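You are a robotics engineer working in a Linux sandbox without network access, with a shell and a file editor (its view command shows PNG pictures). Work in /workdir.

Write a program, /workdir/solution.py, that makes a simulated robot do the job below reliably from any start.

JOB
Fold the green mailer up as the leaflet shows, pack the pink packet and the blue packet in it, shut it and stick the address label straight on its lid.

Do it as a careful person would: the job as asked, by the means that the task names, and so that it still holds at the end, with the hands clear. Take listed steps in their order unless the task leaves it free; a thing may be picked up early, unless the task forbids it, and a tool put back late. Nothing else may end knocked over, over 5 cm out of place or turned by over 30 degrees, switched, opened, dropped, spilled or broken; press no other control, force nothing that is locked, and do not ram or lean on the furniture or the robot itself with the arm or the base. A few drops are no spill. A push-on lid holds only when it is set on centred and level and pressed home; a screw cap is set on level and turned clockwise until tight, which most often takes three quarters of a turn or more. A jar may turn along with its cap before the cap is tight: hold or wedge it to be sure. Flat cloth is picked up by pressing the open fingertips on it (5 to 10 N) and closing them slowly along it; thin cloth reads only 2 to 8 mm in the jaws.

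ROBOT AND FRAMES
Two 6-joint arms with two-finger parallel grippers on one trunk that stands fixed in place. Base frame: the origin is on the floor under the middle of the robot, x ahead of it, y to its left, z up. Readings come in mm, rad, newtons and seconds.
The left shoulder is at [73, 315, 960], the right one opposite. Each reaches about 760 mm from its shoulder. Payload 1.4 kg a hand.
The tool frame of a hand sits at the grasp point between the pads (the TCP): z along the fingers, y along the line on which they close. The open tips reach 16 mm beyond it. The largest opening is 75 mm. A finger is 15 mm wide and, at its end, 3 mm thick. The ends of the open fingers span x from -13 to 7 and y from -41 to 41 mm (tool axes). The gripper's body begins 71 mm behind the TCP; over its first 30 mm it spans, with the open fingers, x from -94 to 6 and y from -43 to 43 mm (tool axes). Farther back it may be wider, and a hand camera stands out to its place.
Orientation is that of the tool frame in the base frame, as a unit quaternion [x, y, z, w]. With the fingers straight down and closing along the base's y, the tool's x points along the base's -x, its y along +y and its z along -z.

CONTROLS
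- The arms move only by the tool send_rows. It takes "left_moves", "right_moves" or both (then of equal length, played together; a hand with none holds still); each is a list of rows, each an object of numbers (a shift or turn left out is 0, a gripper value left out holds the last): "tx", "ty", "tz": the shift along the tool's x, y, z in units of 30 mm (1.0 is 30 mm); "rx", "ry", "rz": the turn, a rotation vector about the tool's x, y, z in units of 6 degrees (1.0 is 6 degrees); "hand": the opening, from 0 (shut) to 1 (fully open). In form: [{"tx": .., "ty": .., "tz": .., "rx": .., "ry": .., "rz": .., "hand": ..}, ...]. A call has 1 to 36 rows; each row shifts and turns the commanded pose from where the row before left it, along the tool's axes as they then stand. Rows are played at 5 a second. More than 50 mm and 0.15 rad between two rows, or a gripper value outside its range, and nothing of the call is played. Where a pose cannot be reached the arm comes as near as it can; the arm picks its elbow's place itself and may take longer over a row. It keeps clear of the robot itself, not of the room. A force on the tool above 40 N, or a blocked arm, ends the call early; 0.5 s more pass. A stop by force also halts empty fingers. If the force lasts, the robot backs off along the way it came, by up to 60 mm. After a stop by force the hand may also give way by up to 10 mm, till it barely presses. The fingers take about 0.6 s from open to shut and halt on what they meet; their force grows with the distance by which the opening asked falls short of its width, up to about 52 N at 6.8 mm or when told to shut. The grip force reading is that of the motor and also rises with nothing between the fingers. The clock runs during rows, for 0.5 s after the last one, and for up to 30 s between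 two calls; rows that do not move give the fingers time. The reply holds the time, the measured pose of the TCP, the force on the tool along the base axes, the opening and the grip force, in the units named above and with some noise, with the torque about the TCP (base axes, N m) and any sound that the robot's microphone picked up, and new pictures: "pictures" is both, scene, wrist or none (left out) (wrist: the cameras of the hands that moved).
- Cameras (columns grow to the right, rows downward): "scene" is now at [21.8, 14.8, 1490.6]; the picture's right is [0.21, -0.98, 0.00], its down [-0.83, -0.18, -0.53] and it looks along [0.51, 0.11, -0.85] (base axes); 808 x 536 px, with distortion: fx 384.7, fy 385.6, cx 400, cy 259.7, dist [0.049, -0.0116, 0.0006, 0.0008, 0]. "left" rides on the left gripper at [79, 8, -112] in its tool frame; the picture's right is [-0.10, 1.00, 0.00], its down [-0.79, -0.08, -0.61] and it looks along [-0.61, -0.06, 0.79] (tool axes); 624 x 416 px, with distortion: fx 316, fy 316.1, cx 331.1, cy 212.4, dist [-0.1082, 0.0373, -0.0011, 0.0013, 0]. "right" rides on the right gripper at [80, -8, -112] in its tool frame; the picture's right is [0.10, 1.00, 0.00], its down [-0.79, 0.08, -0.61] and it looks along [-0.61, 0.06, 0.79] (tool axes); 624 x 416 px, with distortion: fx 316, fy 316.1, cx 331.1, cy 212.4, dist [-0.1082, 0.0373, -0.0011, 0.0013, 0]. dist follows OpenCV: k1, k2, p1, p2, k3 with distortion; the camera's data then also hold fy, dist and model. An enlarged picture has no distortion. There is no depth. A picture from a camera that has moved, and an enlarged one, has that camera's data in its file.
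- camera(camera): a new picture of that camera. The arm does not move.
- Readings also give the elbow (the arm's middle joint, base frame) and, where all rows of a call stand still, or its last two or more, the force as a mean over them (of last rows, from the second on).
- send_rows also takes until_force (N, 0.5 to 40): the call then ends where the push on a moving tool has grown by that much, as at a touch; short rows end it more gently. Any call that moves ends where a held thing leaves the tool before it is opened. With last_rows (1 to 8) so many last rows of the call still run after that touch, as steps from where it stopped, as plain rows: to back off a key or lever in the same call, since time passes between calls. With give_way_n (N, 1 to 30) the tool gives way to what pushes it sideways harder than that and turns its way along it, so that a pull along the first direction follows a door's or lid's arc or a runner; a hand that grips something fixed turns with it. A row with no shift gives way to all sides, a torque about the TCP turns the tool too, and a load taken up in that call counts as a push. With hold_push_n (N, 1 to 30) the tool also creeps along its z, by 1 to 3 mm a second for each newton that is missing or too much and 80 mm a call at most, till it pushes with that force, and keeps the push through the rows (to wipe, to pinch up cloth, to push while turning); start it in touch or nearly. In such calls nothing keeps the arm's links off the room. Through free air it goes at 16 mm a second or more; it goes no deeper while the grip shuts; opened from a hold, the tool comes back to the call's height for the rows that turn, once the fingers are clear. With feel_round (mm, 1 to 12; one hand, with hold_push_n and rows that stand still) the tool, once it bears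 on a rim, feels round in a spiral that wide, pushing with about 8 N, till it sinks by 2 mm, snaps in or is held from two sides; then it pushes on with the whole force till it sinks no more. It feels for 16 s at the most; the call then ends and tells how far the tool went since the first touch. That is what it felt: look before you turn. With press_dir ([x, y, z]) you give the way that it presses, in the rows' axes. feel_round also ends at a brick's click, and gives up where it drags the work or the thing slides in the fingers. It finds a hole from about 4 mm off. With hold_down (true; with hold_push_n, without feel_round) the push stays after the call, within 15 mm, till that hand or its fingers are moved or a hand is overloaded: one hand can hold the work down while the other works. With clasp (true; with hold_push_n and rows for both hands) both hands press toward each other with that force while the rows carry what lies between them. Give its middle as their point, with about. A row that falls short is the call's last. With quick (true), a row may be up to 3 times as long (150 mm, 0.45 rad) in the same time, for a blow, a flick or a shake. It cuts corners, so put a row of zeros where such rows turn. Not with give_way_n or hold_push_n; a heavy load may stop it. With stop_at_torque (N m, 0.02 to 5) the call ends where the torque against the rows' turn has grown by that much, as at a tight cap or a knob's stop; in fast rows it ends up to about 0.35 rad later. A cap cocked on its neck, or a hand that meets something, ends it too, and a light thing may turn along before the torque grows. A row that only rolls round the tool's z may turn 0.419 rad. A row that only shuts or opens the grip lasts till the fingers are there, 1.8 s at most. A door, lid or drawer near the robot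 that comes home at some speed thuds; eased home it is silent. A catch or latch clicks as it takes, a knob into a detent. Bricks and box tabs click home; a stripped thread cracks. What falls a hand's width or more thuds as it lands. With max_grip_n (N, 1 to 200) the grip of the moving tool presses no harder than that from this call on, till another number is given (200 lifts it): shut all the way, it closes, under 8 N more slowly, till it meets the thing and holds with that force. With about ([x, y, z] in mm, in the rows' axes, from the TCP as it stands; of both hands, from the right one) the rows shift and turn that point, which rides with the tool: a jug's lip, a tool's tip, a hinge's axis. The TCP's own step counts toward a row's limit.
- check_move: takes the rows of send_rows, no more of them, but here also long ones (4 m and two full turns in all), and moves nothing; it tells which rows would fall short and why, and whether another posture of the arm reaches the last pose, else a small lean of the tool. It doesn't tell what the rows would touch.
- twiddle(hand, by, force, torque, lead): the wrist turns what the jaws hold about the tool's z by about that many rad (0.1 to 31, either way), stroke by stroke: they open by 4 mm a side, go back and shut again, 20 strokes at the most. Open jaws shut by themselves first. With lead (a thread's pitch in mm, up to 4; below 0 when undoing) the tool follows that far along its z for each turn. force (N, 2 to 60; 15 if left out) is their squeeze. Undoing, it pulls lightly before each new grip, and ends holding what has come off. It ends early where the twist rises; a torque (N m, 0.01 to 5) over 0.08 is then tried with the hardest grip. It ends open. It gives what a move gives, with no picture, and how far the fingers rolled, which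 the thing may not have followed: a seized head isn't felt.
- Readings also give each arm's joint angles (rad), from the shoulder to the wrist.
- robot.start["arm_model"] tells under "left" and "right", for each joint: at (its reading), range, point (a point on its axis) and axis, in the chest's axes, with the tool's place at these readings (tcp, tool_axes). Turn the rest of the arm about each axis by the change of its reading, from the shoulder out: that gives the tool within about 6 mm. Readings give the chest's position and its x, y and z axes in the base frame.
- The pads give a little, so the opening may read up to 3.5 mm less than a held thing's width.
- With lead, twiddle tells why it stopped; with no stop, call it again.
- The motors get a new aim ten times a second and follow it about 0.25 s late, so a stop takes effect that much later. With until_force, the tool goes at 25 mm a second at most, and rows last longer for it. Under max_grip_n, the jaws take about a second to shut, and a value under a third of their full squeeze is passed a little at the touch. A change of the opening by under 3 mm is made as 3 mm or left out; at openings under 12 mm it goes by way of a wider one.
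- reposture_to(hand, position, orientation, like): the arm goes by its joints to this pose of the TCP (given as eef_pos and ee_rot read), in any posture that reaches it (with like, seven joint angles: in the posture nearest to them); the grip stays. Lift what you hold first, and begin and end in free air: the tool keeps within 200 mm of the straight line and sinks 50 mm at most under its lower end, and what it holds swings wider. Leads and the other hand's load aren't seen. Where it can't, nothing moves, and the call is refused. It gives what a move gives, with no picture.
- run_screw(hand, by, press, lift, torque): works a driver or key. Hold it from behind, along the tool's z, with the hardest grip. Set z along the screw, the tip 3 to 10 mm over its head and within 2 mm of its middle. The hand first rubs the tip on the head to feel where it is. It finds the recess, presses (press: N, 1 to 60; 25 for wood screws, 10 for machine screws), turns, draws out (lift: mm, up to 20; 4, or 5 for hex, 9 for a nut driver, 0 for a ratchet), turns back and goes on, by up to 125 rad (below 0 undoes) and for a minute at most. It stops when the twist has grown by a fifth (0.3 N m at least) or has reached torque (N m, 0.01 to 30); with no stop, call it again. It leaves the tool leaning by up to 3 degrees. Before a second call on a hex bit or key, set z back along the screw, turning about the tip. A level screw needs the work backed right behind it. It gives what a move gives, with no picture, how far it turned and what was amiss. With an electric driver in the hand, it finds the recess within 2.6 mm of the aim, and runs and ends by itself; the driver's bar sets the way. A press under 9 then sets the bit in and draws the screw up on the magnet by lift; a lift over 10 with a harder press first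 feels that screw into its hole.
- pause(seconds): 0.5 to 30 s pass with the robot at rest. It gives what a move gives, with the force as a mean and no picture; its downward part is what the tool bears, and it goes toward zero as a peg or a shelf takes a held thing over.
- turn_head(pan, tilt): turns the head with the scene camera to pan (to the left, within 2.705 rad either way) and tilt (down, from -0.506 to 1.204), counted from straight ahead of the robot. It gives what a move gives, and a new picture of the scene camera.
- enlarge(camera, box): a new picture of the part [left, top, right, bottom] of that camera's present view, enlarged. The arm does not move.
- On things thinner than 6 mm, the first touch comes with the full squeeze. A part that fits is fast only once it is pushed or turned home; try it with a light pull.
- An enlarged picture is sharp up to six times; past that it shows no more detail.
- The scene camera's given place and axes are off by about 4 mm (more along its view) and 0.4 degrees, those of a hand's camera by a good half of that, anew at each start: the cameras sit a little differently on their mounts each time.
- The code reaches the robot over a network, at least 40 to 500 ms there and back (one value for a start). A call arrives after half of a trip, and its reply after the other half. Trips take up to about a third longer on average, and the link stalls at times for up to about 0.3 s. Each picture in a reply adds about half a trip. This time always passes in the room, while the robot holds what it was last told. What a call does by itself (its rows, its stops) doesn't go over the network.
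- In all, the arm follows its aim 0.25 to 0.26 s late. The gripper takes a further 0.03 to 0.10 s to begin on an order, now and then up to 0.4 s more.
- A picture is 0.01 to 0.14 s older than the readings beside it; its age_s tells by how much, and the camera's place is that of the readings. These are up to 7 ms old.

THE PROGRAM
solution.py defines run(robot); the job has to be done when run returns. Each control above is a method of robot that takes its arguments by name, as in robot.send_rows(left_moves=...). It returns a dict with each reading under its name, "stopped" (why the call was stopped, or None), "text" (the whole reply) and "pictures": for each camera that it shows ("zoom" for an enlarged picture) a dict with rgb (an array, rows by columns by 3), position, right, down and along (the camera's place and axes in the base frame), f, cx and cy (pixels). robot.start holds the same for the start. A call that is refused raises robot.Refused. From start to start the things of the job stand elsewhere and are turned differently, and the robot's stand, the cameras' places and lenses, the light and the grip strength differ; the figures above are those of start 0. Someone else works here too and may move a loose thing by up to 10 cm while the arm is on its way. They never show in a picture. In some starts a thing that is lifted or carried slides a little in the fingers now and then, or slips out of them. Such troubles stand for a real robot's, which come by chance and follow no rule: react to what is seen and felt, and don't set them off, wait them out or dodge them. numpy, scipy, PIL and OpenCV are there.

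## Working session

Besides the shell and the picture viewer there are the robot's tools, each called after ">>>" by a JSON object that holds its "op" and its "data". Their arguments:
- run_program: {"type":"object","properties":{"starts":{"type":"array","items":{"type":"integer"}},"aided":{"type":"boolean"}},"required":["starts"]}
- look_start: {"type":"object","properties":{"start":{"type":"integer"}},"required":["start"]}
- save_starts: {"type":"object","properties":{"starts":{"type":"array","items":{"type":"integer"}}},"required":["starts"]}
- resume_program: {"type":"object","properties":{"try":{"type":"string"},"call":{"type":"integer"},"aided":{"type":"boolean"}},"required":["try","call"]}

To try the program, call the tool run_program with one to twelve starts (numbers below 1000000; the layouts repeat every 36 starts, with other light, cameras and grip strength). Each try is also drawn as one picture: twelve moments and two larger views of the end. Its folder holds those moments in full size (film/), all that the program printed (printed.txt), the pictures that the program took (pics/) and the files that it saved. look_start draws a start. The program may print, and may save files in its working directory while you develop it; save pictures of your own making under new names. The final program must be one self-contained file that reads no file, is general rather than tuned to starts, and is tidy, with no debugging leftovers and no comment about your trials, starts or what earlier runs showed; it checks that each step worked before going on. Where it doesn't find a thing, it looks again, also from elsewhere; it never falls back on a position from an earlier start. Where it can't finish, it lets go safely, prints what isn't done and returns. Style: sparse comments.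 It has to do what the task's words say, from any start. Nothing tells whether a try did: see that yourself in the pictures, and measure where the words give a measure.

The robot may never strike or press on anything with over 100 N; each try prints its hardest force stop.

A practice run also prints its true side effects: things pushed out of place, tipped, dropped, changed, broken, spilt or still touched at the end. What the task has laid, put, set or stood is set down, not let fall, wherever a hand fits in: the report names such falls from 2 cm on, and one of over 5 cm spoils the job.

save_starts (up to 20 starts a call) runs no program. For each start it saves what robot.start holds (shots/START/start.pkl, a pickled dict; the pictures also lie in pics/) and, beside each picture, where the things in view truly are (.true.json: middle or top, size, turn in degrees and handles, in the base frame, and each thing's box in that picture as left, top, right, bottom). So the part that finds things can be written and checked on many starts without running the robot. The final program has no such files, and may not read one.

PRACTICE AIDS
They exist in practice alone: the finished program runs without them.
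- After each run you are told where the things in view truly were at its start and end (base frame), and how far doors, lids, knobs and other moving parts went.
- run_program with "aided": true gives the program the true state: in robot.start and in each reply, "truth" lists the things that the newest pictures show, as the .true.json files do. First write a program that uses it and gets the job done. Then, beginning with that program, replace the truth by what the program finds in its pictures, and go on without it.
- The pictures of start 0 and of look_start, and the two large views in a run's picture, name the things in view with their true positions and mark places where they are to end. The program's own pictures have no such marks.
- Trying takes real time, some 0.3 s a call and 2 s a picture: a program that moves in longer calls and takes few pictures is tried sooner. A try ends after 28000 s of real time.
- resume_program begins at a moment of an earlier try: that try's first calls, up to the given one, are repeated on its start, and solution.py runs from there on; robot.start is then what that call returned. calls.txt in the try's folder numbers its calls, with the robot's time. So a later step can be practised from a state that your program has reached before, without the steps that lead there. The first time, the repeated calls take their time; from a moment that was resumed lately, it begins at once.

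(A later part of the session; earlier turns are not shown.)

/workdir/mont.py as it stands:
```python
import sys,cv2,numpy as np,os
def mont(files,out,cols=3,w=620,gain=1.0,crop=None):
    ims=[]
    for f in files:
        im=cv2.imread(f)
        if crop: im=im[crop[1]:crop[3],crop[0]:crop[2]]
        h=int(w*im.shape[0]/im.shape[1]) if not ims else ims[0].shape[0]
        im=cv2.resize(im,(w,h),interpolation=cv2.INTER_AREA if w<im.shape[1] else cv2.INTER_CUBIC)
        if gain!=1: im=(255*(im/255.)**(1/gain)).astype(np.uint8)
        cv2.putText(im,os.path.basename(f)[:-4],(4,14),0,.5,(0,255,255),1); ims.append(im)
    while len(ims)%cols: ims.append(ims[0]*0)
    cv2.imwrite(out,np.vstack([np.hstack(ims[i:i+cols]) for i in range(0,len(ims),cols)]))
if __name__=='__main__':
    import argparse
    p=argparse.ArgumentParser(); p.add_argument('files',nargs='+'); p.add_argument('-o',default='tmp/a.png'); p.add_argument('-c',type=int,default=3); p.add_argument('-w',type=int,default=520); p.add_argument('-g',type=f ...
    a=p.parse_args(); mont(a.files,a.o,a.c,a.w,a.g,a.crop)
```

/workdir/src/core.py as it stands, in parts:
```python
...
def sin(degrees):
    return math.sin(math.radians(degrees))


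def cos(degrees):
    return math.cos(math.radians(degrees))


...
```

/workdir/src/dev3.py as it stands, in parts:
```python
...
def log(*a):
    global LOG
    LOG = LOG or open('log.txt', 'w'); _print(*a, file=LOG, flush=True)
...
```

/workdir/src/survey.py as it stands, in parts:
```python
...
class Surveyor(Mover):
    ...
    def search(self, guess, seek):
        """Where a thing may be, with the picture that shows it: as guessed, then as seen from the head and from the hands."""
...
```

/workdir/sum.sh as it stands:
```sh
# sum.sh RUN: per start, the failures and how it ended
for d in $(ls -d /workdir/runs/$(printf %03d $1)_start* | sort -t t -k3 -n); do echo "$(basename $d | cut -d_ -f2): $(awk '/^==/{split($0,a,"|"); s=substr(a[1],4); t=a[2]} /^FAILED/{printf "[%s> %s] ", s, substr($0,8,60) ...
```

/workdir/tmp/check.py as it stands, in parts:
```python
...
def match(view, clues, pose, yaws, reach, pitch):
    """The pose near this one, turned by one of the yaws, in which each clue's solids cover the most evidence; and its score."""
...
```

```bash
cd /workdir && sh sum.sh 104 2>&1 | cut -c1-260; sed -n '/pack the pink/,$p' runs/104_start1016/log.txt | cut -c1-200 | grep -v " miss "; sed -n '/tuck the lid/,/take the label/p' runs/104_start1016/log.txt | grep miss
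```

```text
start394: DONE t 1699.3 real 3734 cpu 77 @24 rub the label down  call 723 t 1661.4 real 3665 cpu 77
start409: DONE t 1586.0 real 3558 cpu 103 @24 rub the label down  call 756 t 1547.4 real 3489 cpu 103
start411: DONE t 1642.0 real 3573 cpu 98 @25 rub the label down  call 815 t 1602.2 real 3494 cpu 98
start420: DONE t 1533.6 real 3430 cpu 75 @25 rub the label down  call 755 t 1500.6 real 3363 cpu 74
start426: DONE t 1809.5 real 3933 cpu 107 @24 rub the label down  call 831 t 1771.9 real 3878 cpu 106
start430: DONE t 1598.0 real 3586 cpu 73 @24 rub the label down  call 714 t 1561.4 real 3516 cpu 72
start1016: [5 fold the left back ear > the card does not follow the hand ] [12 lock the right side > BREAK in seating ] [15 lock the left side > BREAK before squeeze ] [16 lock the left side > the tabs of a side wall did not click ] DONE t 1874.4 real 4109 cpu
start1019: [7 fold the right back ear > there is no room to fold an ear ] [12 lock the right side > BREAK before squeeze ] [13 lock the right side > the tabs of a side wall did not click ] [16 lock the left side > a hand was stopped ] DONE t 1672.9 real 3811 c
start1020: [11 lock the right side > BREAK in seating ] [14 lock the left side > BREAK before squeeze ] DONE t 1599.3 real 3593 cpu 83 @26 rub the label down  call 788 t 1559.1 real 3524 cpu 83
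start1026: [12 lock the right side > BREAK in seating ] [15 lock the left side > BREAK before squeeze ] [16 lock the left side > the tabs of a side wall did not click ] [18 pack the pink packet > there is no room to carry the pink packet ] DONE t 2183.0 real 4
start1028: [12 lock the right side > BREAK in seating ] [15 lock the left side > BREAK before squeeze ] DONE t 1612.9 real 3648 cpu 100 @27 rub the label down  call 830 t 1576.9 real 3591 cpu 100
start1029: [11 lock the right side > BREAK before squeeze ] [14 lock the left side > BREAK in seating ] DONE t 1644.9 real 3719 cpu 82 @26 rub the label down  call 823 t 1604.3 real 3641 cpu 81
== 18 pack the pink packet | call 609 t 1298.7 real 2712 cpu 67
  look s082 298 3 [392, -68, 740] -108 true [396, -71, 741] -108 lid=-28
  find s083 pink [350, 342, 749] -41 1.53 true [356, 340, 749] 138
  find s084 pink [350, 342, 749] -41 1.53 true [356, 340, 749] 138
  plan carry the pink packet [-1, 0, 0, 19, 12, 2, 35] {}
  hover s085 pink [350, 342, 749] -41 1.54 true [356, 340, 749] 138
  set [-0. -2. -1.]
  find s086 pink [386, -102, 756] -18 1.07 true [389, -103, 752] 161
  look s087 286 4 [392, -68, 740] -108 true [396, -71, 741] -108 lid=-28
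  look s088 298 3 [392, -68, 740] -108 true [396, -71, 741] -108 lid=-28
== 19 pack the blue packet | call 634 t 1341.2 real 2793 cpu 69
  look s089 298 3 [392, -68, 740] -108 true [396, -71, 741] -108 lid=-28
  find s090 blue [505, 357, 747] 5 1.48 true [509, 353, 749] 5
  find s091 blue [505, 357, 747] 5 1.48 true [509, 353, 749] 5
  plan carry the blue packet [-1, 0, 0, 19, 8, 4, 24] {}
  hover s092 blue [501, 355, 747] 5 1.25 true [509, 353, 749] 5
  set [-1. -0. -2.]
  find s093 blue [400, -43, 754] 162 0.88 true [402, -44, 752] -18
  look s094 289 3 [391, -69, 740] -108 true [396, -72, 741] -108 lid=-28
  look s095 298 3 [391, -69, 740] -108 true [396, -72, 741] -108 lid=-28
== 20 crease the right wing | call 662 t 1386.0 real 2877 cpu 70
  plan crease a flap of the lid [0, -52, -18, 16, 32, 103, 192, 40, 1] {}
  glance s096 214 12 [390, -72, 740] -107 true [396, -72, 741] -108 
  glance s097 208 4 [364, -55, 740] -108 true [370, -56, 742] -109 
  look s098 303 23 [364, -53, 740] -109 true [369, -56, 741] -109 Rw=56.0 lid=-30
== 21 crease the left wing | call 688 t 1442.1 real 3045 cpu 72
  plan crease a flap of the lid [0, 2, 12, 12, 32, 103, 190, 38, 1] {}
  glance s099 213 5 [364, -53, 740] -109 true [369, -56, 741] -109 
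  glance s100 195 7 [364, 3, 740] -79 true [369, 0, 741] -78 
  look s101 300 23 [365, 1, 740] -78 true [370, 0, 741] -78 Lw=55.9 Rw=56.0
== 22 crease the tuck flap | call 713 t 1497.0 real 3216 cpu 74
  plan crease a flap of the lid [14, -13, 13, 16, 32, 30, 269, 32, 7] {}
  glance s102 214 13 [364, 3, 740] -78 true [370, 0, 741] -78 
  glance s103 198 13 [378, -11, 740] -78 true [383, -15, 742] -78 
  look s104 302 6 [379, -14, 740] -78 true [384, -16, 741] -78 Lw=55.9 Rw=56.0
== 23 fold the right wing in | call 739 t 1554.8 real 3397 cpu 78
  plan flatten a wing [7, 170, -1, 10, 30, 47, 184, 2] {}
  glance s105 218 4 [379, -16, 740] -78 true [384, -16, 741] -78 
  glance s106 187 13 [371, 170, 740] -92 true [376, 168, 742] -92 
  look s107 334 13 [370, 173, 740] -91 true [375, 170, 741] -91 Lw=55.8 Rw=95.0 lid=-33 tuck=55
== 24 fold the left wing in | call 762 t 1610.2 real 3547 cpu 80
  plan flatten a wing [39, -190, 3, 10, 30, 48, 176, 7] {}
  glance s108 201 5 [369, 173, 740] -91 true [375, 170, 741] -91 
  glance s109 185 5 [404, -192, 740] -87 true [408, -194, 741] -88 
  plan let the lid go [21, -80, 2] {}
  look s110 311 10 [387, -95, 740] -87 true [392, -97, 741] -87 Rw=94.9 lid=13 tuck=55
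== 25 tuck the lid in | call 784 t 1674.4 real 3700 cpu 82
  plan shut the lid [17, 21, -26, 54, 18, 97] {}
  glance s111 275 11 [387, -95, 740] -87 true [392, -97, 741] -87 Lw=98.9 Rw=94.9 lid=13
  glance s112 254 9 [386, -95, 740] -86 true [391, -97, 741] -87 Lw=98.8 Rw=94.9 lid=13
  home [-1.  2. -6.] [-1. -1. 18.]
  home [ 0.  3. -4.] [-2. -1. 22.]
  look s113 274 9 [381, -97, 740] -87 true [386, -99, 741] -87 Rw=94.8(90) lid=84(90) tuck=95(90)
== 26 take the label | call 826 t 1760.2 real 3854 cpu 83
  find s114 label [587, -327, 815] -92 1.20 true [591, -330, 815] -93
  plan stick the label on [-1, 28, 20, 50, 38, 0, 73] {}
  peel [1. 1. 2.] [-2.  0.  1.]
== 27 stick the label on | call 837 t 1786.0 real 3897 cpu 85
  plan lay the label [50, 36, 5, 73] {}
  find s115 label at [563, -329, 815] -109 -0.72 true [400, -115, 895] -82 tilt 59
  glance s116 240 12 [381, -96, 740] -87 true [386, -99, 741] -87 Rw=94.8(90) lid=84(90) tuck=95(90)
  look s117 279 6 [390, -95, 740] -85 true [394, -96, 741] -86 Rw=94.8(90) lid=83(90) tuck=96(90)
== 28 rub the label down | call 861 t 1836.3 real 4040 cpu 86
  find s118 label at [399, -111, 804] -85 0.84 true [398, -111, 814] -86 tilt 7
  plan rub the label down [35, 0, 90] {}
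  label [-1.  6. -0.] 1.0
  look s119 295 5 [380, -113, 740] -87 true [384, -114, 741] -87 Rw=94.7(90) lid=82(90) tuck=96(90)
DONE t 1874.4 real 4109 cpu 86
* s120 done [384, -114, 741] -87 Rw=94.7 lid=82 tuck=96 open [0.0, 0.0]
address label [387, -130, 814] -87 tilt 7 pink packet [392, -142, 752] -179 blue packet [371, -87, 752] -6
     r miss [ 1.  -0.4 -1.1] F [0. 0. 0.] extra [ 0.2 -0.2] read [ 0.5 -1.   0. ]
     r miss [-0.4  1.4  1.1] F [0.3 0.2 0. ] extra [-0.   0.2] read [ 0.4 -1.3  0. ]
     r miss [-0.4 -1.4  1.3] F [0.6 0.5 0. ] extra [-0.  -0.1] read [ 0.8  2.  -0.7]
     r miss [1.4 0.8 1.3] F [0.9 0.5 0. ] extra [ 0.5 -0. ] read [-0.1  2.6 -0.7]
     r miss [-1.4 -1.   2.8] F [ 1.6  0.2 -0. ] extra [-0.1 -0.2] read [ 1.2  1.8 -1.1]
     r miss [-8.9  3.9  3.5] F [ 1.5  3.6 -0. ] extra [-1.3] read [-0.4  5.8  0.9]
     r miss [-2.1  1.9  3.4] F [ 1.5  3.6 -0. ] extra [-1.6] read [ 1.   2.9 -0.8]
     r miss [-2.1  1.6  4.6] F [ 2.2  3.7 -0. ] extra [-1.9] read [2.8 3.8 0.8]
     r miss [-1.7  1.5  4.6] F [ 3.   3.8 -0. ] extra [-2.2] read [3.1 3.  0. ]
     r miss [-2.4  1.   5.3] F [ 3.4  3.8 -0. ] extra [-2.7] read [2.3 2.6 0.2]
     r miss [-1.6  0.8  5.5] F [ 3.5  3.8 -0. ] extra [-3.] read [2.5 3.9 1.1]
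     r miss [-0.7 -0.7  2.5] F [ 4.  -0.4 -0. ] extra [-0.1 -0. ] read [ 5.8 -1.2 -0.7]
     r miss [5.8 0.7 2.3] F [ 4.  -0.1 -0. ] extra [ 1.7 -0.6] read [12.1 -0.9  1. ]
     r miss [5.7 0.9 2.3] F [ 4.  -0.1 -0. ] extra [ 3.5 -1.1] read [12.3 -2.7  0.2]
     r miss [5.2 1.4 2.4] F [ 4.  -0.1 -0. ] extra [ 5.1 -1.5] read [15.  -2.1  0.5]
     r miss [5.5 1.7 2.5] F [ 4.  -0.1 -0. ] extra [ 6.  -1.8] read [14.7 -2.1 -0. ]
     r miss [5.6 1.9 2.8] F [ 4.  -0.1 -0. ] extra [ 6.  -2.2] read [15.3 -2.4  0.6]
     r miss [5.7 2.2 2.5] F [ 4.  -0.1 -0. ] extra [ 6.  -2.4] read [15.  -3.2 -0.4]
```

```bash
cd /workdir && cat src/pack.py; sed -n '/def shut_lid/,$p' src/lid.py
```

```text
FINGERTIP = [(0, -90, 90), (0, -20, 25), (0, -20, 20)]


def fingertip(arm, point, yaw=0.0, pitch=0.0, roll=0.0):
    """Shut fingers on a point, with the wrist right above it as far as the arm reaches."""
    out = point - arm.shoulder
    R = attitude(math.degrees(math.atan2(out[1], out[0])), pitch + np.interp(math.hypot(*out[:2]), [430, 650], [10, 50]), roll)
    return Touch(posed(R @ turn(UP, yaw), point), near=25)


def packet_grip(pose, pitch, opening=0.0):
    grip = posed(attitude(0, pitch), [6 * sin(pitch), 0, 5 * abs(sin(pitch)) - 4])
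    return Touch(pose @ grip, opening, on=("base", ("inner", -1), ("outer", -1)))


class Carrier(Surveyor):
    """Carries the packets."""

    def rake(self, colour):
        """Draw a packet that can't be gripped where it lies toward the open, with a fingertip on its far half."""
        start = self.loose[colour]
        arm = self.hand(-start[1, 3])
        goal = self.place[:2, 3] if self.in_box(start) else [400, arm.side * max(260, 240 + arm.side * self.place[1, 3])]
        way, length = unit([*goal - start[:2, 3], 0]), min(70, math.dist(goal, start[:2, 3]))
        top = apply(start, [22 * np.sign(-way @ start[:3, 0]), 0, 9])
        ends = top, top + length * way
        self.furnish(colour)
        lean = self.plan(f"reach the {colour} packet", lambda *s: [self.stage({arm: fingertip(arm, p, *s)}) for p in ends], FINGERTIP)
        self.furnish()
        first, last = (fingertip(arm, point, *lean)._replace(force=pull * way - 4 * UP) for point, pull in zip(ends, (0, 2)))
        self.press({arm: first})
        self.glide({arm: last}, step=6)
        self.leave(arm, 40 * UP)
        self.rest(arm)

    def carry(self, colour, course, ranges, plan):
        """Take the packet low over the table and through the poses that course(*settings) gives, and set it down at the last."""
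        start = self.find(colour)
        lift = 80 if self.in_box(start) else 26

        def touches(taken, laid, pitch, *settings):
            first = start @ frame(turn(UP, taken))
            poses = [first, shifted(first, lift * UP)] + [T @ frame(turn(UP, laid)) for T in course(*settings)]
            grips = [packet_grip(T, pitch, 52) for T in poses]
            ends = [grips[0]._replace(opening=68), grips[-1]._replace(opening=57)]
            return [backed(ends[0], -45 * ends[0].pose[:3, 2]), ends[0], *grips[1:], ends[1], backed(ends[1], -75 * ends[1].pose[:3, 2])]

        def stages(side, *settings):
            return [self.stage({self.hand(side): touch}) for touch in touches(*settings)]

        def twist(way):
            side, *turns = way
            middle = [liked for liked, _, _ in ranges]
            return sum(abs(self.hand(side).solve(t.pose)[5]) for t in touches(*turns, 0, *middle)[1::3]) + 3 * (side * start[1, 3] > 0)

        self.furnish(colour)
        ways = sorted(((side, taken, laid) for side in (-1, 1) for taken in (0, 180) for laid in (0, 180)), key=twist)[:3]
        try:
            settings = plan(f"carry the {colour} packet", stages, [(15, -35, 50)] + ranges, ways=ways)
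        except NoRoom:
            self.rake(colour)
            raise
        arm, (above, around, *held, opened, clear) = self.hand(settings[0]), touches(*settings[1:])
        self.furnish()
        self.rest(self.hand(arm.side))
        self.travel(arm, above)
        self.settle(arm, tries=2)
        view = self.hand_view(arm)
        seen, score = match(view, packet_clues(colour), start, range(-30, 31, 3), 40, 2)
        self.noted("hover", colour, view, seen, score)
        if score < 0.25 or gap(seen, start)[0] > 14:
            raise Failed(f"the {colour} packet was moved")
        self.glide({arm: around}, step=8)
        self.hold(arm, 1, 0, max_grip_n=6)
        for i, touch in enumerate(held):
            if not 12 < arm.opening < 56:
                raise Failed(f"the {colour} packet is not in the fingers")
            try:
                self.glide({arm: touch._replace(opening=0)}, step=7 if touch is held[-1] else 15)
                if len(held) - i in (2, 3):
                    self.settle(arm, tries=3)
            except Failed:
                self.glide(*[{arm: passed._replace(opening=0)} for passed in [around, *held[:i]][::-1]], step=10)
                raise
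        kept = arm.opening > 12
        self.snap("set", arm.name)
        self.noted("set", arm.miss())
        self.hold(arm, 2, opened.opening / WIDEST)
        self.glide({arm: clear}, step=10, max_grip_n=200)
        self.loose[colour] = course(*settings[4:])[-1]
        self.furnish()
        self.rest()
        self.find(colour)
        if not kept:
            raise Failed(f"the {colour} packet slipped from the fingers")

    def in_box(self, pose, width=88):
        return self.angles["inner", 1] > 80 and (np.abs(apply(inverse(self.place) @ pose, PACKET)[:, :2]) < [width, 66]).all()
    def shut_lid(self):
        """With the left hand as a stop behind the box, one right finger bends the tuck in and the other lowers the lid."""
        left, right = self.arms
        lid, rest = self.angles["lid"], np.clip(self.angles["tuck"], 52, 72)
        if lid < 5:
            self.wings_in.clear()
            raise Failed("a wing has caught on a side wall")

        def stopping(u, *lean):
            return Touch(self.place @ posed(leaning(*lean, -1), [u, 63, 44]), on=("back", "lid"))

        def tucking(angle, tuck, depth, u, lean, back):
            moments = {"lid": 0.6 * crease_moment("lid", angle, lid) + np.interp(angle, [43, 62], [0, 240]),
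                       "tuck": 0.85 * crease_moment("tuck", tuck, rest)}
            R = turn([-1, 0, 0], back) @ leaning(lean, 0, 90)
            touch = self.nudging({"lid": angle, "tuck": tuck}, "tuck", u, depth, R, 50, 1, 2, moments)._replace(on=("lid", "tuck"))
            return touch._replace(axes=touch.axes[[1, 0, 2]], free=1) if tuck > 105 else touch

        def shutting(angle, push, u, lean, _):
            back, opening = np.interp(angle, [76, 80], [-9, -3]), np.interp(angle, [76, 80], [50, 72])
            touch = self.nudging({"lid": angle}, "lid", u, 45, turn([-1, 0, 0], back) @ leaning(lean, 0, 90), opening, -1, 2)
            return touch._replace(force=-push * UP, on=("lid", "tuck"))

        def stages(*settings):
            hand, stop = settings[:3], stopping(settings[0], *settings[3:])
            first = self.stage({right: backed(tucking(*course[0], *hand), 30 * UP), left: backed(stop, 25 * self.place[:3, 1] + 15 * UP)})
            later = [self.stage({right: tucking(*state, *hand), left: stop}, {"lid": state[0], "tuck": state[1]}) for state in course[3::4]]
            return [first, *later, self.stage({right: shutting(90, 12, *hand), left: stop}, {"lid": 90, "tuck": 90})]

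        course = [(*state, 11) for state in [*np.linspace((lid, rest), (40, rest + 14), 4), (42, 82), (44, 92), (45, 102)]]
        course += [(46, 112, 14), (52, 112, 16), (58, 112, 18), (63, 112, 18), (66, 112, 18)]
        ranges = [(18, 14, 30), (20, 0, 45), (-26, -40, -15), (55, 20, 75), (25, 10, 50), (80, -90, 130)]
        settings = self.prepare("shut the lid", stages, ranges)
        hand, stop, behind = settings[:3], stopping(settings[0], *settings[3:]), self.place[:3, 1]
        self.approach(left, stop, 25 * behind + 15 * UP, self.glance)
        self.glance()
        self.approach(right, backed(tucking(*course[0], *hand), 8 * UP), 30 * UP)
        steps = [{right: tucking(*state, *hand)} for state in course]
        self.guide(steps[:5], limit=1)
        self.glide({left: stop._replace(force=-4 * behind), **steps[5]}, rows=4)
        self.snap("tuck", "right")
        self.glide(steps[6], rows=3)
        self.guide(steps[7:], limit=4, give=2)
        self.snap("tuck", "right")
        self.angles["lid"], self.angles["tuck"] = 70, 102
        self.glide(*[{left: backed(stop, 6 * behind), right: shutting(angle, 5, *hand)} for angle in (76, 80)], rows=5)
        self.snap("free", "right")
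        self.guide([{right: shutting(angle, 4, *hand)} for angle in (84, 89)], limit=6)
        self.angles["lid"], self.angles["tuck"] = 85, 93
        self.push_home(right, shutting(90, 0, *hand))
        self.leave(left, 25 * behind + 15 * UP)

    def push_home(self, arm, touch):
        for push in (12, 17, 22):
            self.glide({arm: touch._replace(force=-push * UP)}, rows=4)
            self.take(self.robot.pause(seconds=8))
            self.snap("pressed", arm.name)
            self.noted("home", arm.miss(touch.at), arm.force)
            if arm.miss(touch.at)[2] > -4:
                self.angles.update(dict.fromkeys(["lid", "tuck", ("wing", 1), ("wing", -1)], 90))
                break
        self.leave(arm, 70 * UP)

    def press_lid(self):
        def pressing(side, *lean):
            return {self.hand(side): Touch(self.place @ posed(leaning(*lean, side), [0, -30, 68]), force=-8 * UP, on=("lid", "tuck"))}

        settings = self.plan("press the lid", lambda *s: [self.stage(pressing(*s))], PIN[1:], ways=[(1,), (-1,)])
        (arm, touch), = pressing(*settings).items()
        self.travel(arm, backed(touch, 70 * UP))
        self.glide({arm: touch}, step=5)
        self.push_home(arm, touch)
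```

```bash
cd /workdir && d=runs/104_start1016; python3 mont.py $d/s095* $d/s098* $d/s101* $d/s104* $d/s107* $d/s110* $d/s113* $d/s120* -c 4 -w 420; sed -n '/def pack(/,$p' src/arrange.py; grep -h "home" runs/10[0-4]_start*/log.txt runs/09[256]_start*/log.txt | tr -d '[]' | awk '{print $4}' | sort -n | uniq -c
```

```text
      1 -6.
      1 -4.
      2 1.
     39 2.
     28 3.
      8 4.
```

View /workdir/tmp/a.png

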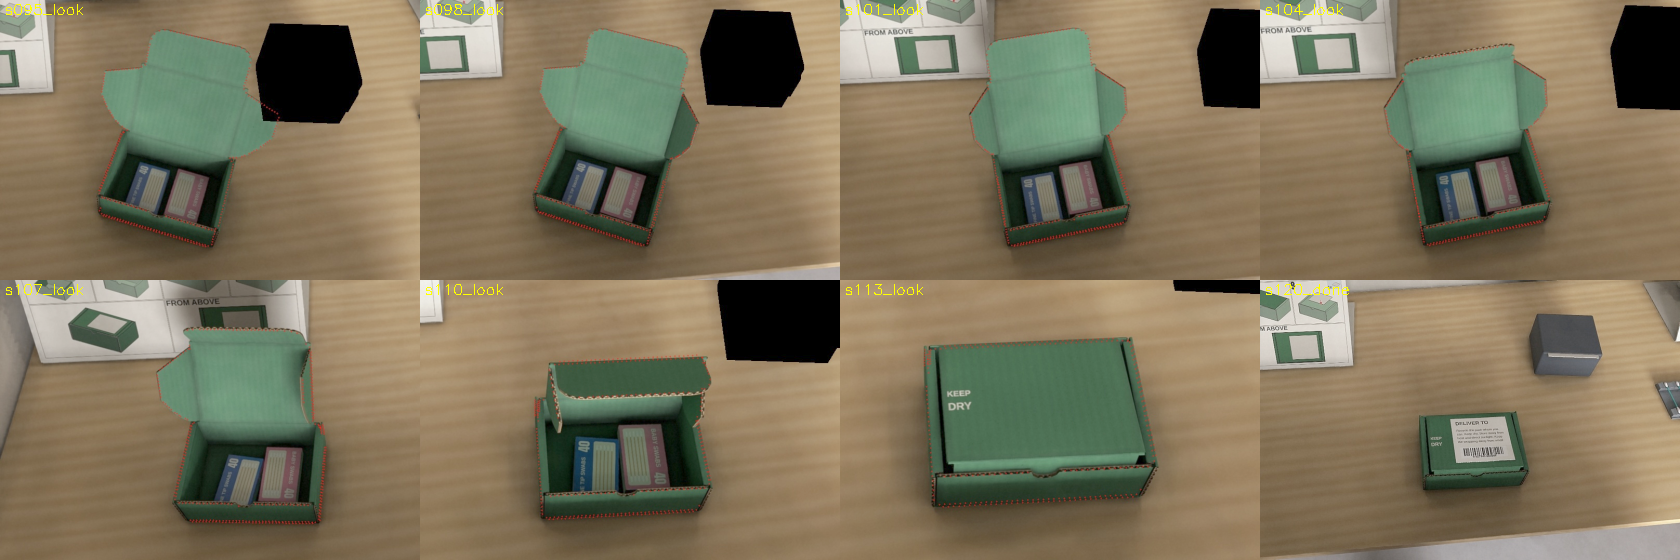

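```bash
cd /workdir && cat > tmp/pk.py <<'E'
import re,glob,numpy as np,sys
def rel(b,p):
    a=np.radians(b[3]); d=np.array(p[:2])-b[:2]; return d@[np.cos(a),np.sin(a)],d@[-np.sin(a),np.cos(a)],(p[3]-b[3])%180-90
N=r'\[(-?\d+), (-?\d+), (-?\d+)\] (-?\d+)'
for f in sorted(sum((glob.glob(f'runs/{r}_start*/log.txt') for r in sys.argv[1:]),[])):
    L=open(f).read().split('\n'); out=f[5:-8].ljust(14)
    if not any(l.startswith('DONE') for l in L): continue
    box=[int(x) for x in re.search('done '+N,'\n'.join(L)).groups()]
    for c in('pink','blue'):
        i=max(k for k,l in enumerate(L) if re.match(r'  find s\d+ '+c,l)); j=min(k for k,l in enumerate(L) if k>i and l.startswith('  look'))
        m,n=re.search('true '+N,L[i]),re.search('true '+N,L[j]); e=re.search(c+' packet '+N,L[-2])
        out+=f' | {c} '+('%5.0f%4.0f%4.0f'%rel([int(x) for x in n.groups()],[int(x) for x in m.groups()]) if m and n else ' '*13)+' ->'+('%5.0f%4.0f%4.0f'%rel(box,[int(x) for x in e.groups()]) if e else ' '*13)
    print(out)
E
python3 tmp/pk.py 096 100 102 103 104; sed -n '1,/def shut_lid/p' src/lid.py
```

```text
096_start101   | pink    36   5   0 ->   38   5  -1 | blue   -25  -4  -1 ->  -25  -3  -2
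096_start104   | pink    30   7  -1 ->   35  11   0 | blue   -27   4  -1 ->  -30   5  -2
096_start241   | pink    34   3   0 ->   38   3   0 | blue   -26  -2   0 ->  -27  -1   0
096_start73    | pink    35   6  -1 ->   39   4  -1 | blue   -24   0  -1 ->  -25  -0  -2
096_start74    | pink    36   3   0 ->              | blue   -22   3  -1 ->  -24   3  -2
096_start77    | pink    34   6   0 ->   33   9  -2 | blue   -23   6  -1 ->  -29   9  -3
096_start78    | pink    34   3   0 ->   39  -0   2 | blue   -24   3  -2 ->  -24  -1  -2
096_start81    | pink    34   6   0 ->   39   5  -1 | blue   -25   2  -2 ->  -26   1  -1
096_start82    | pink    33   6   0 ->   38   6   0 | blue   -26   1  -1 ->  -27   1  -1
096_start98    | pink    34   3   0 ->   38   3   0 | blue   -24  -2  -1 ->  -24  -4  -2
096_start99    | pink    32  -1   0 ->   36  -3  -2 | blue   -26   2  -1 ->  -27   1  -1
100_start111   | pink    34   3  -1 ->   36   0   0 | blue   -25   3   0 ->  -28  -0   0
100_start112   | pink    35   5   0 ->              | blue   -25   5  -1 ->  -30   9  -4
100_start115   | pink    34   0   0 ->   36   0   1 | blue   -25  -1  -1 ->  -26  -1  -1
100_start116   | pink    32   3   0 ->   35   2  -1 | blue   -26  -2   0 ->  -27  -2  -3
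100_start121   | pink    36  11  -1 ->   39  13  -1 | blue   -23   4  -2 ->  -25   3  -2
100_start123   | pink    30  -0   1 ->   35   2   2 | blue   -28   2   0 ->  -28   2   0
100_start126   | pink    31   5  -1 ->   28   6  -5 | blue   -27   1  -1 ->  -33   3  -3
100_start128   | pink    33  -1   0 ->   33   0  -4 | blue   -26  -3  -2 ->  -31   0  -5
100_start129   | pink    34   4   0 ->   38   6   0 | blue   -25   5  -3 ->  -27   6  -4
100_start138   | pink    33   2   0 ->   34   1  -1 | blue   -27   7  -1 ->  -28   8  -1
100_start141   | pink    33   2   1 ->   36  -1  -3 | blue   -27  -2  -1 ->  -29  -1  -1
100_start155   | pink    31  -0  -1 ->   35   0   0 | blue   -27  10   0 ->  -29  10   0
102_start115   | pink    34  -4   1 ->   41   2  -4 | blue   -22   2   0 ->  -22   1  -1
102_start362   | pink    33   3   1 ->   36   2   0 | blue   -25   2  -1 ->  -27   2  -1
102_start383   | pink    32   3   0 ->   37   3   2 | blue   -27   6  -1 ->  -29   5   0
102_start387   | pink    33   2   0 ->   35   2  -2 | blue   -27   0   0 ->  -29   1  -1
102_start388   | pink    35   0   0 ->   39   3  -2 | blue   -24   4   0 ->  -26   4  -1
102_start389   | pink    34   0   1 ->   33  -1   1 | blue   -25  -3  -1 ->  -30  -3  -2
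102_start391   | pink    31   2   1 ->   27   2  -4 | blue   -27  -3  -1 ->  -35  -5 -10
103_start362   | pink    34   7   0 ->   36   8  -3 | blue   -23  -1   0 ->  -27  -4  -3
103_start363   | pink    33   4  -1 ->   39   3   0 | blue   -26  -1  -2 ->  -28  -3  -2
103_start364   | pink    34  -1   0 ->   38  -1  -2 | blue   -24   1   0 ->  -26   1  -1
103_start367   | pink    33   3   1 ->   34   2   0 | blue   -27   5  -1 ->  -29   5  -3
103_start385   | pink    33   6  -2 ->   36   4   0 | blue   -24  -5  -1 ->  -26  -9   1
103_start387   | pink    35   2   0 ->   36   2  -1 | blue   -25  -3  -2 ->  -26  -1  -3
103_start393   | pink    35   2   0 ->   37   2   1 | blue   -24   2  -1 ->  -26   2  -1
103_start395   | pink    33   1   0 ->   35  -2  -2 | blue   -26  -3   0 ->  -27  -2   0
104_start1016  | pink    33   3  -1 ->   28   7  -2 | blue   -28  -3   0 ->  -28 -12  -9
104_start1019  | pink    37   2   1 ->   41   1  -2 | blue   -20   1   0 ->  -21   0  -2
104_start1020  | pink    34   6  -1 ->   38   5  -1 | blue   -26   3  -2 ->  -26  -0  -2
104_start1026  | pink    31   5   0 ->   29   7  -5 | blue   -26   4   0 ->  -33   7  -3
104_start1028  | pink    34  -1   0 ->   33  -1  -2 | blue   -25  -2  -1 ->  -27  -1  -2
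104_start1029  | pink    31   6   0 ->   35   6   1 | blue   -28   2   0 ->  -29   3   0
104_start394   | pink    34   8  -1 ->   39   8   1 | blue   -23   3   0 ->  -22   2   0
104_start409   | pink    31  -1   0 ->   28   1  -3 | blue   -28   3  -1 ->  -33   6  -3
104_start411   | pink    35   5   0 ->   39   3  -1 | blue   -24   3  -1 ->  -25   2  -2
104_start420   | pink    35  -1   0 ->   27   2  -7 | blue   -24  -2  -2 ->  -34   4  -6
104_start426   | pink    33   2   0 ->   35  -1  -1 | blue   -26   5  -2 ->  -28   4  -3
104_start430   | pink    32   4   1 ->   33   3  -4 | blue   -27   4   0 ->  -29   6  -1
SWING = 52


class Closer(Folder):
    """Packs and shuts the box."""

    def __init__(self, robot):
        super().__init__(robot)
        self.packed, self.wings_in = {}, set()

    def pack(self, colour):
        def course(lean, v, u):
            slot = self.place @ frame(turn([0, -side, 0], lean) @ turn(UP, 90), [side * u, v, CARD + 8 + 25 * sin(lean)])
            over = shifted(slot, 76 * slot[:3, 2])
            beside = self.place @ frame(turn(UP, 90), [math.copysign(205, apply(inverse(self.place), start[:3, 3])[0]), 0, 35])
            return [beside, shifted(blend(beside, over, 0.35), 40 * UP)] * (not inside) + [over, blend(over, slot, 0.7), slot]

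        self.rest()
        self.look()
        start = self.find(colour)
        inside = self.in_box(start)
        side, u = (-1, 57 - max(self.packed.values())) if self.packed else (1, 35)
        if not (self.packed and self.in_box(start, 68)):
            self.carry(colour, course, [(8, 0, 16), (4, 0, 9), (u, u - 1, u + 1)], self.plan if inside else self.prepare)
            self.look()
        if not self.in_box(self.loose[colour]):
            raise Failed(f"the {colour} packet is not in the mailer")
        self.packed[colour] = np.clip(apply(inverse(self.place), self.loose[colour][:3, 3])[0], 27, 38)
        del self.loose[colour]
        self.furnish()

    def present(self, what, side, make, ranges):
        """Plan a step along with the place of the box, and bring the box there with the hand that is to hold it."""
        def holder(*grip):
            return {self.hand(side): self.front_grip(self.place, {}, *grip, side)._replace(force=-6 * UP)}

        def stages(*settings):
            first, self.place = self.stage(holder(*settings[3:5])), self.spot(*settings[:3])
            later, self.place = make(holder(*settings[3:5]), *settings[5:]), first.place
            return [first, *later, self.stage({}, place=between(first.place, later[0].place, 0.5))]

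        ranges = [*SPOT[:2], (15 * side, -45, 45), (10, -20, 40), (30, 0, 45), *ranges]
        settings = self.plan(what, stages, ranges, [(0, y, *(liked for liked, _, _ in ranges[2:])) for y in (-170 * side, 100 * side)])
        self.slide(self.spot(*settings[:3]), side, *settings[3:5])
        self.glide(holder(*settings[3:5]), rows=3)
        self.glance()
        return settings[5:]

    def crease(self, flap, side):
        """Take a flap of the lid by its faces and twist it about its crease."""
        arm = self.hand(side)

        def twisted(angle, u, v, slant, ahead):
            angles = {**self.angles, flap: angle}
            pose = panel_pose(flap, angles) @ gripping(side * u, v, 90 + side * (90 + slant), -side)
            return Touch(self.place @ tipped(pose[:3, 3], crease_line(flap, angles)[1], max(0, ahead - angle)) @ pose, on=(flap,))

        def stages(holder, *grip):
            states = [(start, 60, 45), (start, 60, 0), (102, 0, 0), (56, 24, 0), (56, 24, 45)]
            touches = [twisted(angle, *grip) for angle, _, _ in states]
            return [self.stage({arm: backed(t, -away * t.pose[:3, 2], opening=opening), **holder}, {flap: angle})
                    for t, (angle, opening, away) in zip(touches, states)]

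        start = self.angles[flap]
        spot = [(30, 0, 48), (268, 260, 276), (60, 5, 90)] if flap == "tuck" else [(103, 97, 108), (190, 170, 200), (30, -10, 70)]
        grip = self.present("crease a flap of the lid", -side, stages, spot + [(0, 0, 35)])
        flat = twisted(start, *grip)
        self.grasp(arm, flat, -45 * flat.pose[:3, 2], 60)
        self.glide(*[{arm: twisted(angle, *grip)} for angle in np.linspace(start, 102, 11)])
        self.snap("twisted")
        self.robot.pause(seconds=3)
        self.glide(*[{arm: twisted(angle, *grip)} for angle in (87, 71, 56)])
        self.angles[flap] = 55
        self.leave(arm, -45 * arm.goal[:3, 2], 24)
        self.rest(arm)
        self.leave(self.hand(-side), 65 * UP, 24)

    def clamping(self, side, lid, u, v, slant, opening=0.0, place=None):
        """The hand on the lid and a wing that is folded onto it, one finger lying against the lid."""
        angles, place = {**self.angles, "lid": lid, ("wing", side): 172}, self.place if place is None else place
        grip = shifted(gripping(side * u, v, 90 + side * (90 + slant), -side), max(2, opening / 2 - 4) * UP)
        touch = Touch(place @ panel_pose("lid", angles) @ grip, opening, on=("lid", ("wing", side)))
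        return self.stage({self.hand(side): touch}, angles, place)

    def unclamping(self, side, lid, grip, place=None):
        stage = self.clamping(side, lid, *grip, 70, place)
        return [stage._replace(hands={arm: backed(t, k * side * stage.place[:3, 0]) for arm, t in stage.hands.items()}) for k in (0, 55)]

    def flatten_wing(self, side):
        """Fold a creased wing onto the lid, so briefly that it will stay just past the square, as a stop for the tuck."""
        arm, other, lid = self.hand(side), self.hand(-side), self.angles["lid"]

        def pushing(away, force, *grip):
            outward = side * self.place[:3, 0]
            return {arm: backed(self.clamping(side, lid, *grip).hands[arm], away * outward, opening=64, force=-force * outward)}

        def stages(holder, *grip):
            pushes = [self.clamping(side, lid, *grip)._replace(hands={**pushing(away, 0, *grip), **holder}) for away in (68, 0)]
            return [*pushes, self.clamping(side, lid if side > 0 else SWING, *grip)]

        grip = self.present("flatten a wing", -side, stages, [(44, 38, 48), (190, 176, 200), (0, -30, 30)])
        self.travel(arm, pushing(68, 0, *grip)[arm])
        self.glide(*[pushing(*state, *grip) for state in ((54, 0), (27, 3.5), (0, 2.5))], step=7)
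        self.snap("pushed")
        self.glide(self.clamping(side, lid, *grip, 30).hands, rows=3)
        self.snap("half")
        if not 20 < arm.opening < 36:
            raise Failed("a wing did not fold")
        self.angles["wing", side] = 95
        if side > 0:
            self.glide(self.clamping(side, lid, *grip).hands, rows=3)
            self.hold(arm, 3)
        else:
            self.leave(other, 65 * UP, 24)
            self.rest(other)
            self.snap("alone")
            self.swing_lid(grip)
        self.wings_in.add(side)
        self.glide(*[stage.hands for stage in self.unclamping(side, self.angles["lid"], grip)], rows=8)
        if side > 0:
            self.leave(other, 65 * UP, 24)

    def swing_lid(self, grip):
        """While the left hand squeezes its wing, it bends the lid forward and slides the box to where it can let go."""
        def returning(*spot):
            places = [between(self.place, self.spot(*spot), share) for share in (0, 0.1, 0.4, 0.75, 1)]
            back = [self.clamping(-1, angle, *grip, place=place) for angle, place in zip(np.linspace(SWING, 14, 5), places)]
            eased = [self.clamping(-1, 14, *grip, opening, places[-1]) for opening in (18, 36)]
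            return [*back, *eased, *self.unclamping(-1, 14, grip, places[-1])]

        spot = self.plan("let the lid go", returning, [*SPOT[:2], (28, 0, 45)])
        forward = [self.clamping(-1, angle, *grip) for angle in np.linspace(self.angles["lid"], SWING, 9)]
        dwell = forward[-1:] * (8 - round(gap(self.place, self.spot(*spot))[0] / 60))
        touches = [stage.hands[self.left] for stage in forward + dwell + returning(*spot)[:-2]]
        touches[1:-2] = [touch._replace(force=-2.5 * UP) for touch in touches[1:-2]]
        self.glide(*[{self.left: touch} for touch in touches], pace=2.2)
        self.place, self.angles["lid"] = self.spot(*spot), 14
        self.snap("swung")

    def shut_lid(self):
```

```bash
cd /workdir && sed -n '/def front_grip/,$p' src/arrange.py
```

```text
    def front_grip(self, place, angles, u, slant, side=1):
        grip = gripping(side * u, -82, 90 + side * slant, side)
        pose = place @ panel_pose("front", {**self.angles, **angles}) @ grip
        return Touch(pose, at=apply(inverse(grip), [side * u, -59, CARD / 2]), on=("front", ("front ear", side)))

    def grasp(self, arm, touch, away, opening=40, check=None):
        self.approach(arm, backed(touch, NONE, opening=opening), away, check)
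        self.hold(arm, 1, 0, max_grip_n=200)
        if arm.opening >= 5.0:
            self.hold(arm, 1, opening / WIDEST)
            self.glide({arm: backed(touch, 5 * unit(away), opening=opening)}, rows=2)
            self.hold(arm, 1, 0)
        if not 1.0 < arm.opening < 5.0:
            raise Failed(f"the {arm.name} hand did not get hold of the card")

    def slid(self, goal, side, u, slant, *detour):
        places = [lying(*bearings(between(self.place, goal, share)) + sin(180 * share) * np.array(detour or 0))
                  for share in np.linspace(0, 1, 5)]
        return [self.stage({self.hand(side): self.front_grip(place, {}, u, slant, side)}, place=place) for place in places]

    def slide(self, goal, side, *grip):
        arm, (first, *later) = self.hand(side), self.slid(goal, side, *grip)
        self.grasp(arm, first.hands[arm], 60 * UP, 30, self.glance)
        self.glide(*[stage.hands for stage in later])
        self.settle(arm)
        self.place = goal

    def bring(self, goal):
        """Move the mailer: under the fingertips while it is flat or shut, else by its front wall."""
        if self.angles["front"] < 60 or self.angles["lid"] == 90:
            return self.arrange(goal, 1)
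        side, *grip = self.plan("move the box", partial(self.slid, goal), [(0, -40, 40), (0, -25, 40), *DETOUR], ways=[(1,), (-1,)])
        self.slide(goal, side, *grip)
        self.leave(self.hand(side), 65 * UP, 24)
        self.rest()
        self.look()

    def prepare(self, what, make, ranges, others=(), ways=((),)):
        """Plan a step, after moving the mailer if there is more room for the step elsewhere."""
        def elsewhere(*settings):
            self.place = self.spot(*settings[-3:])
            stages, self.place = [self.stage({}), *make(*settings[:-3])], here
            return stages

        here, (least, settings) = self.place, self.best(make, ranges, others, ways)
        if least < 1:
            guesses = [(*guess, 0, y, 0) for y in (110, -110) for guess in ([liked for liked, _, _ in ranges], *others)]
            nearby = *settings[-len(ranges):], 0, here[1, 3], heading(here) + 90
            better, moved = self.best(elsewhere, ranges + SPOT, [nearby, *guesses], ways)
            self.noted("elsewhere", what, least, better, moved[-3:])
            if better > max(least + 3, -4):
                self.bring(self.spot(*moved[-3:]))
                least, settings = self.best(make, ranges, [moved[-3 - len(ranges):-3]], ways)
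        return self.approved(what, make, least, settings)
```

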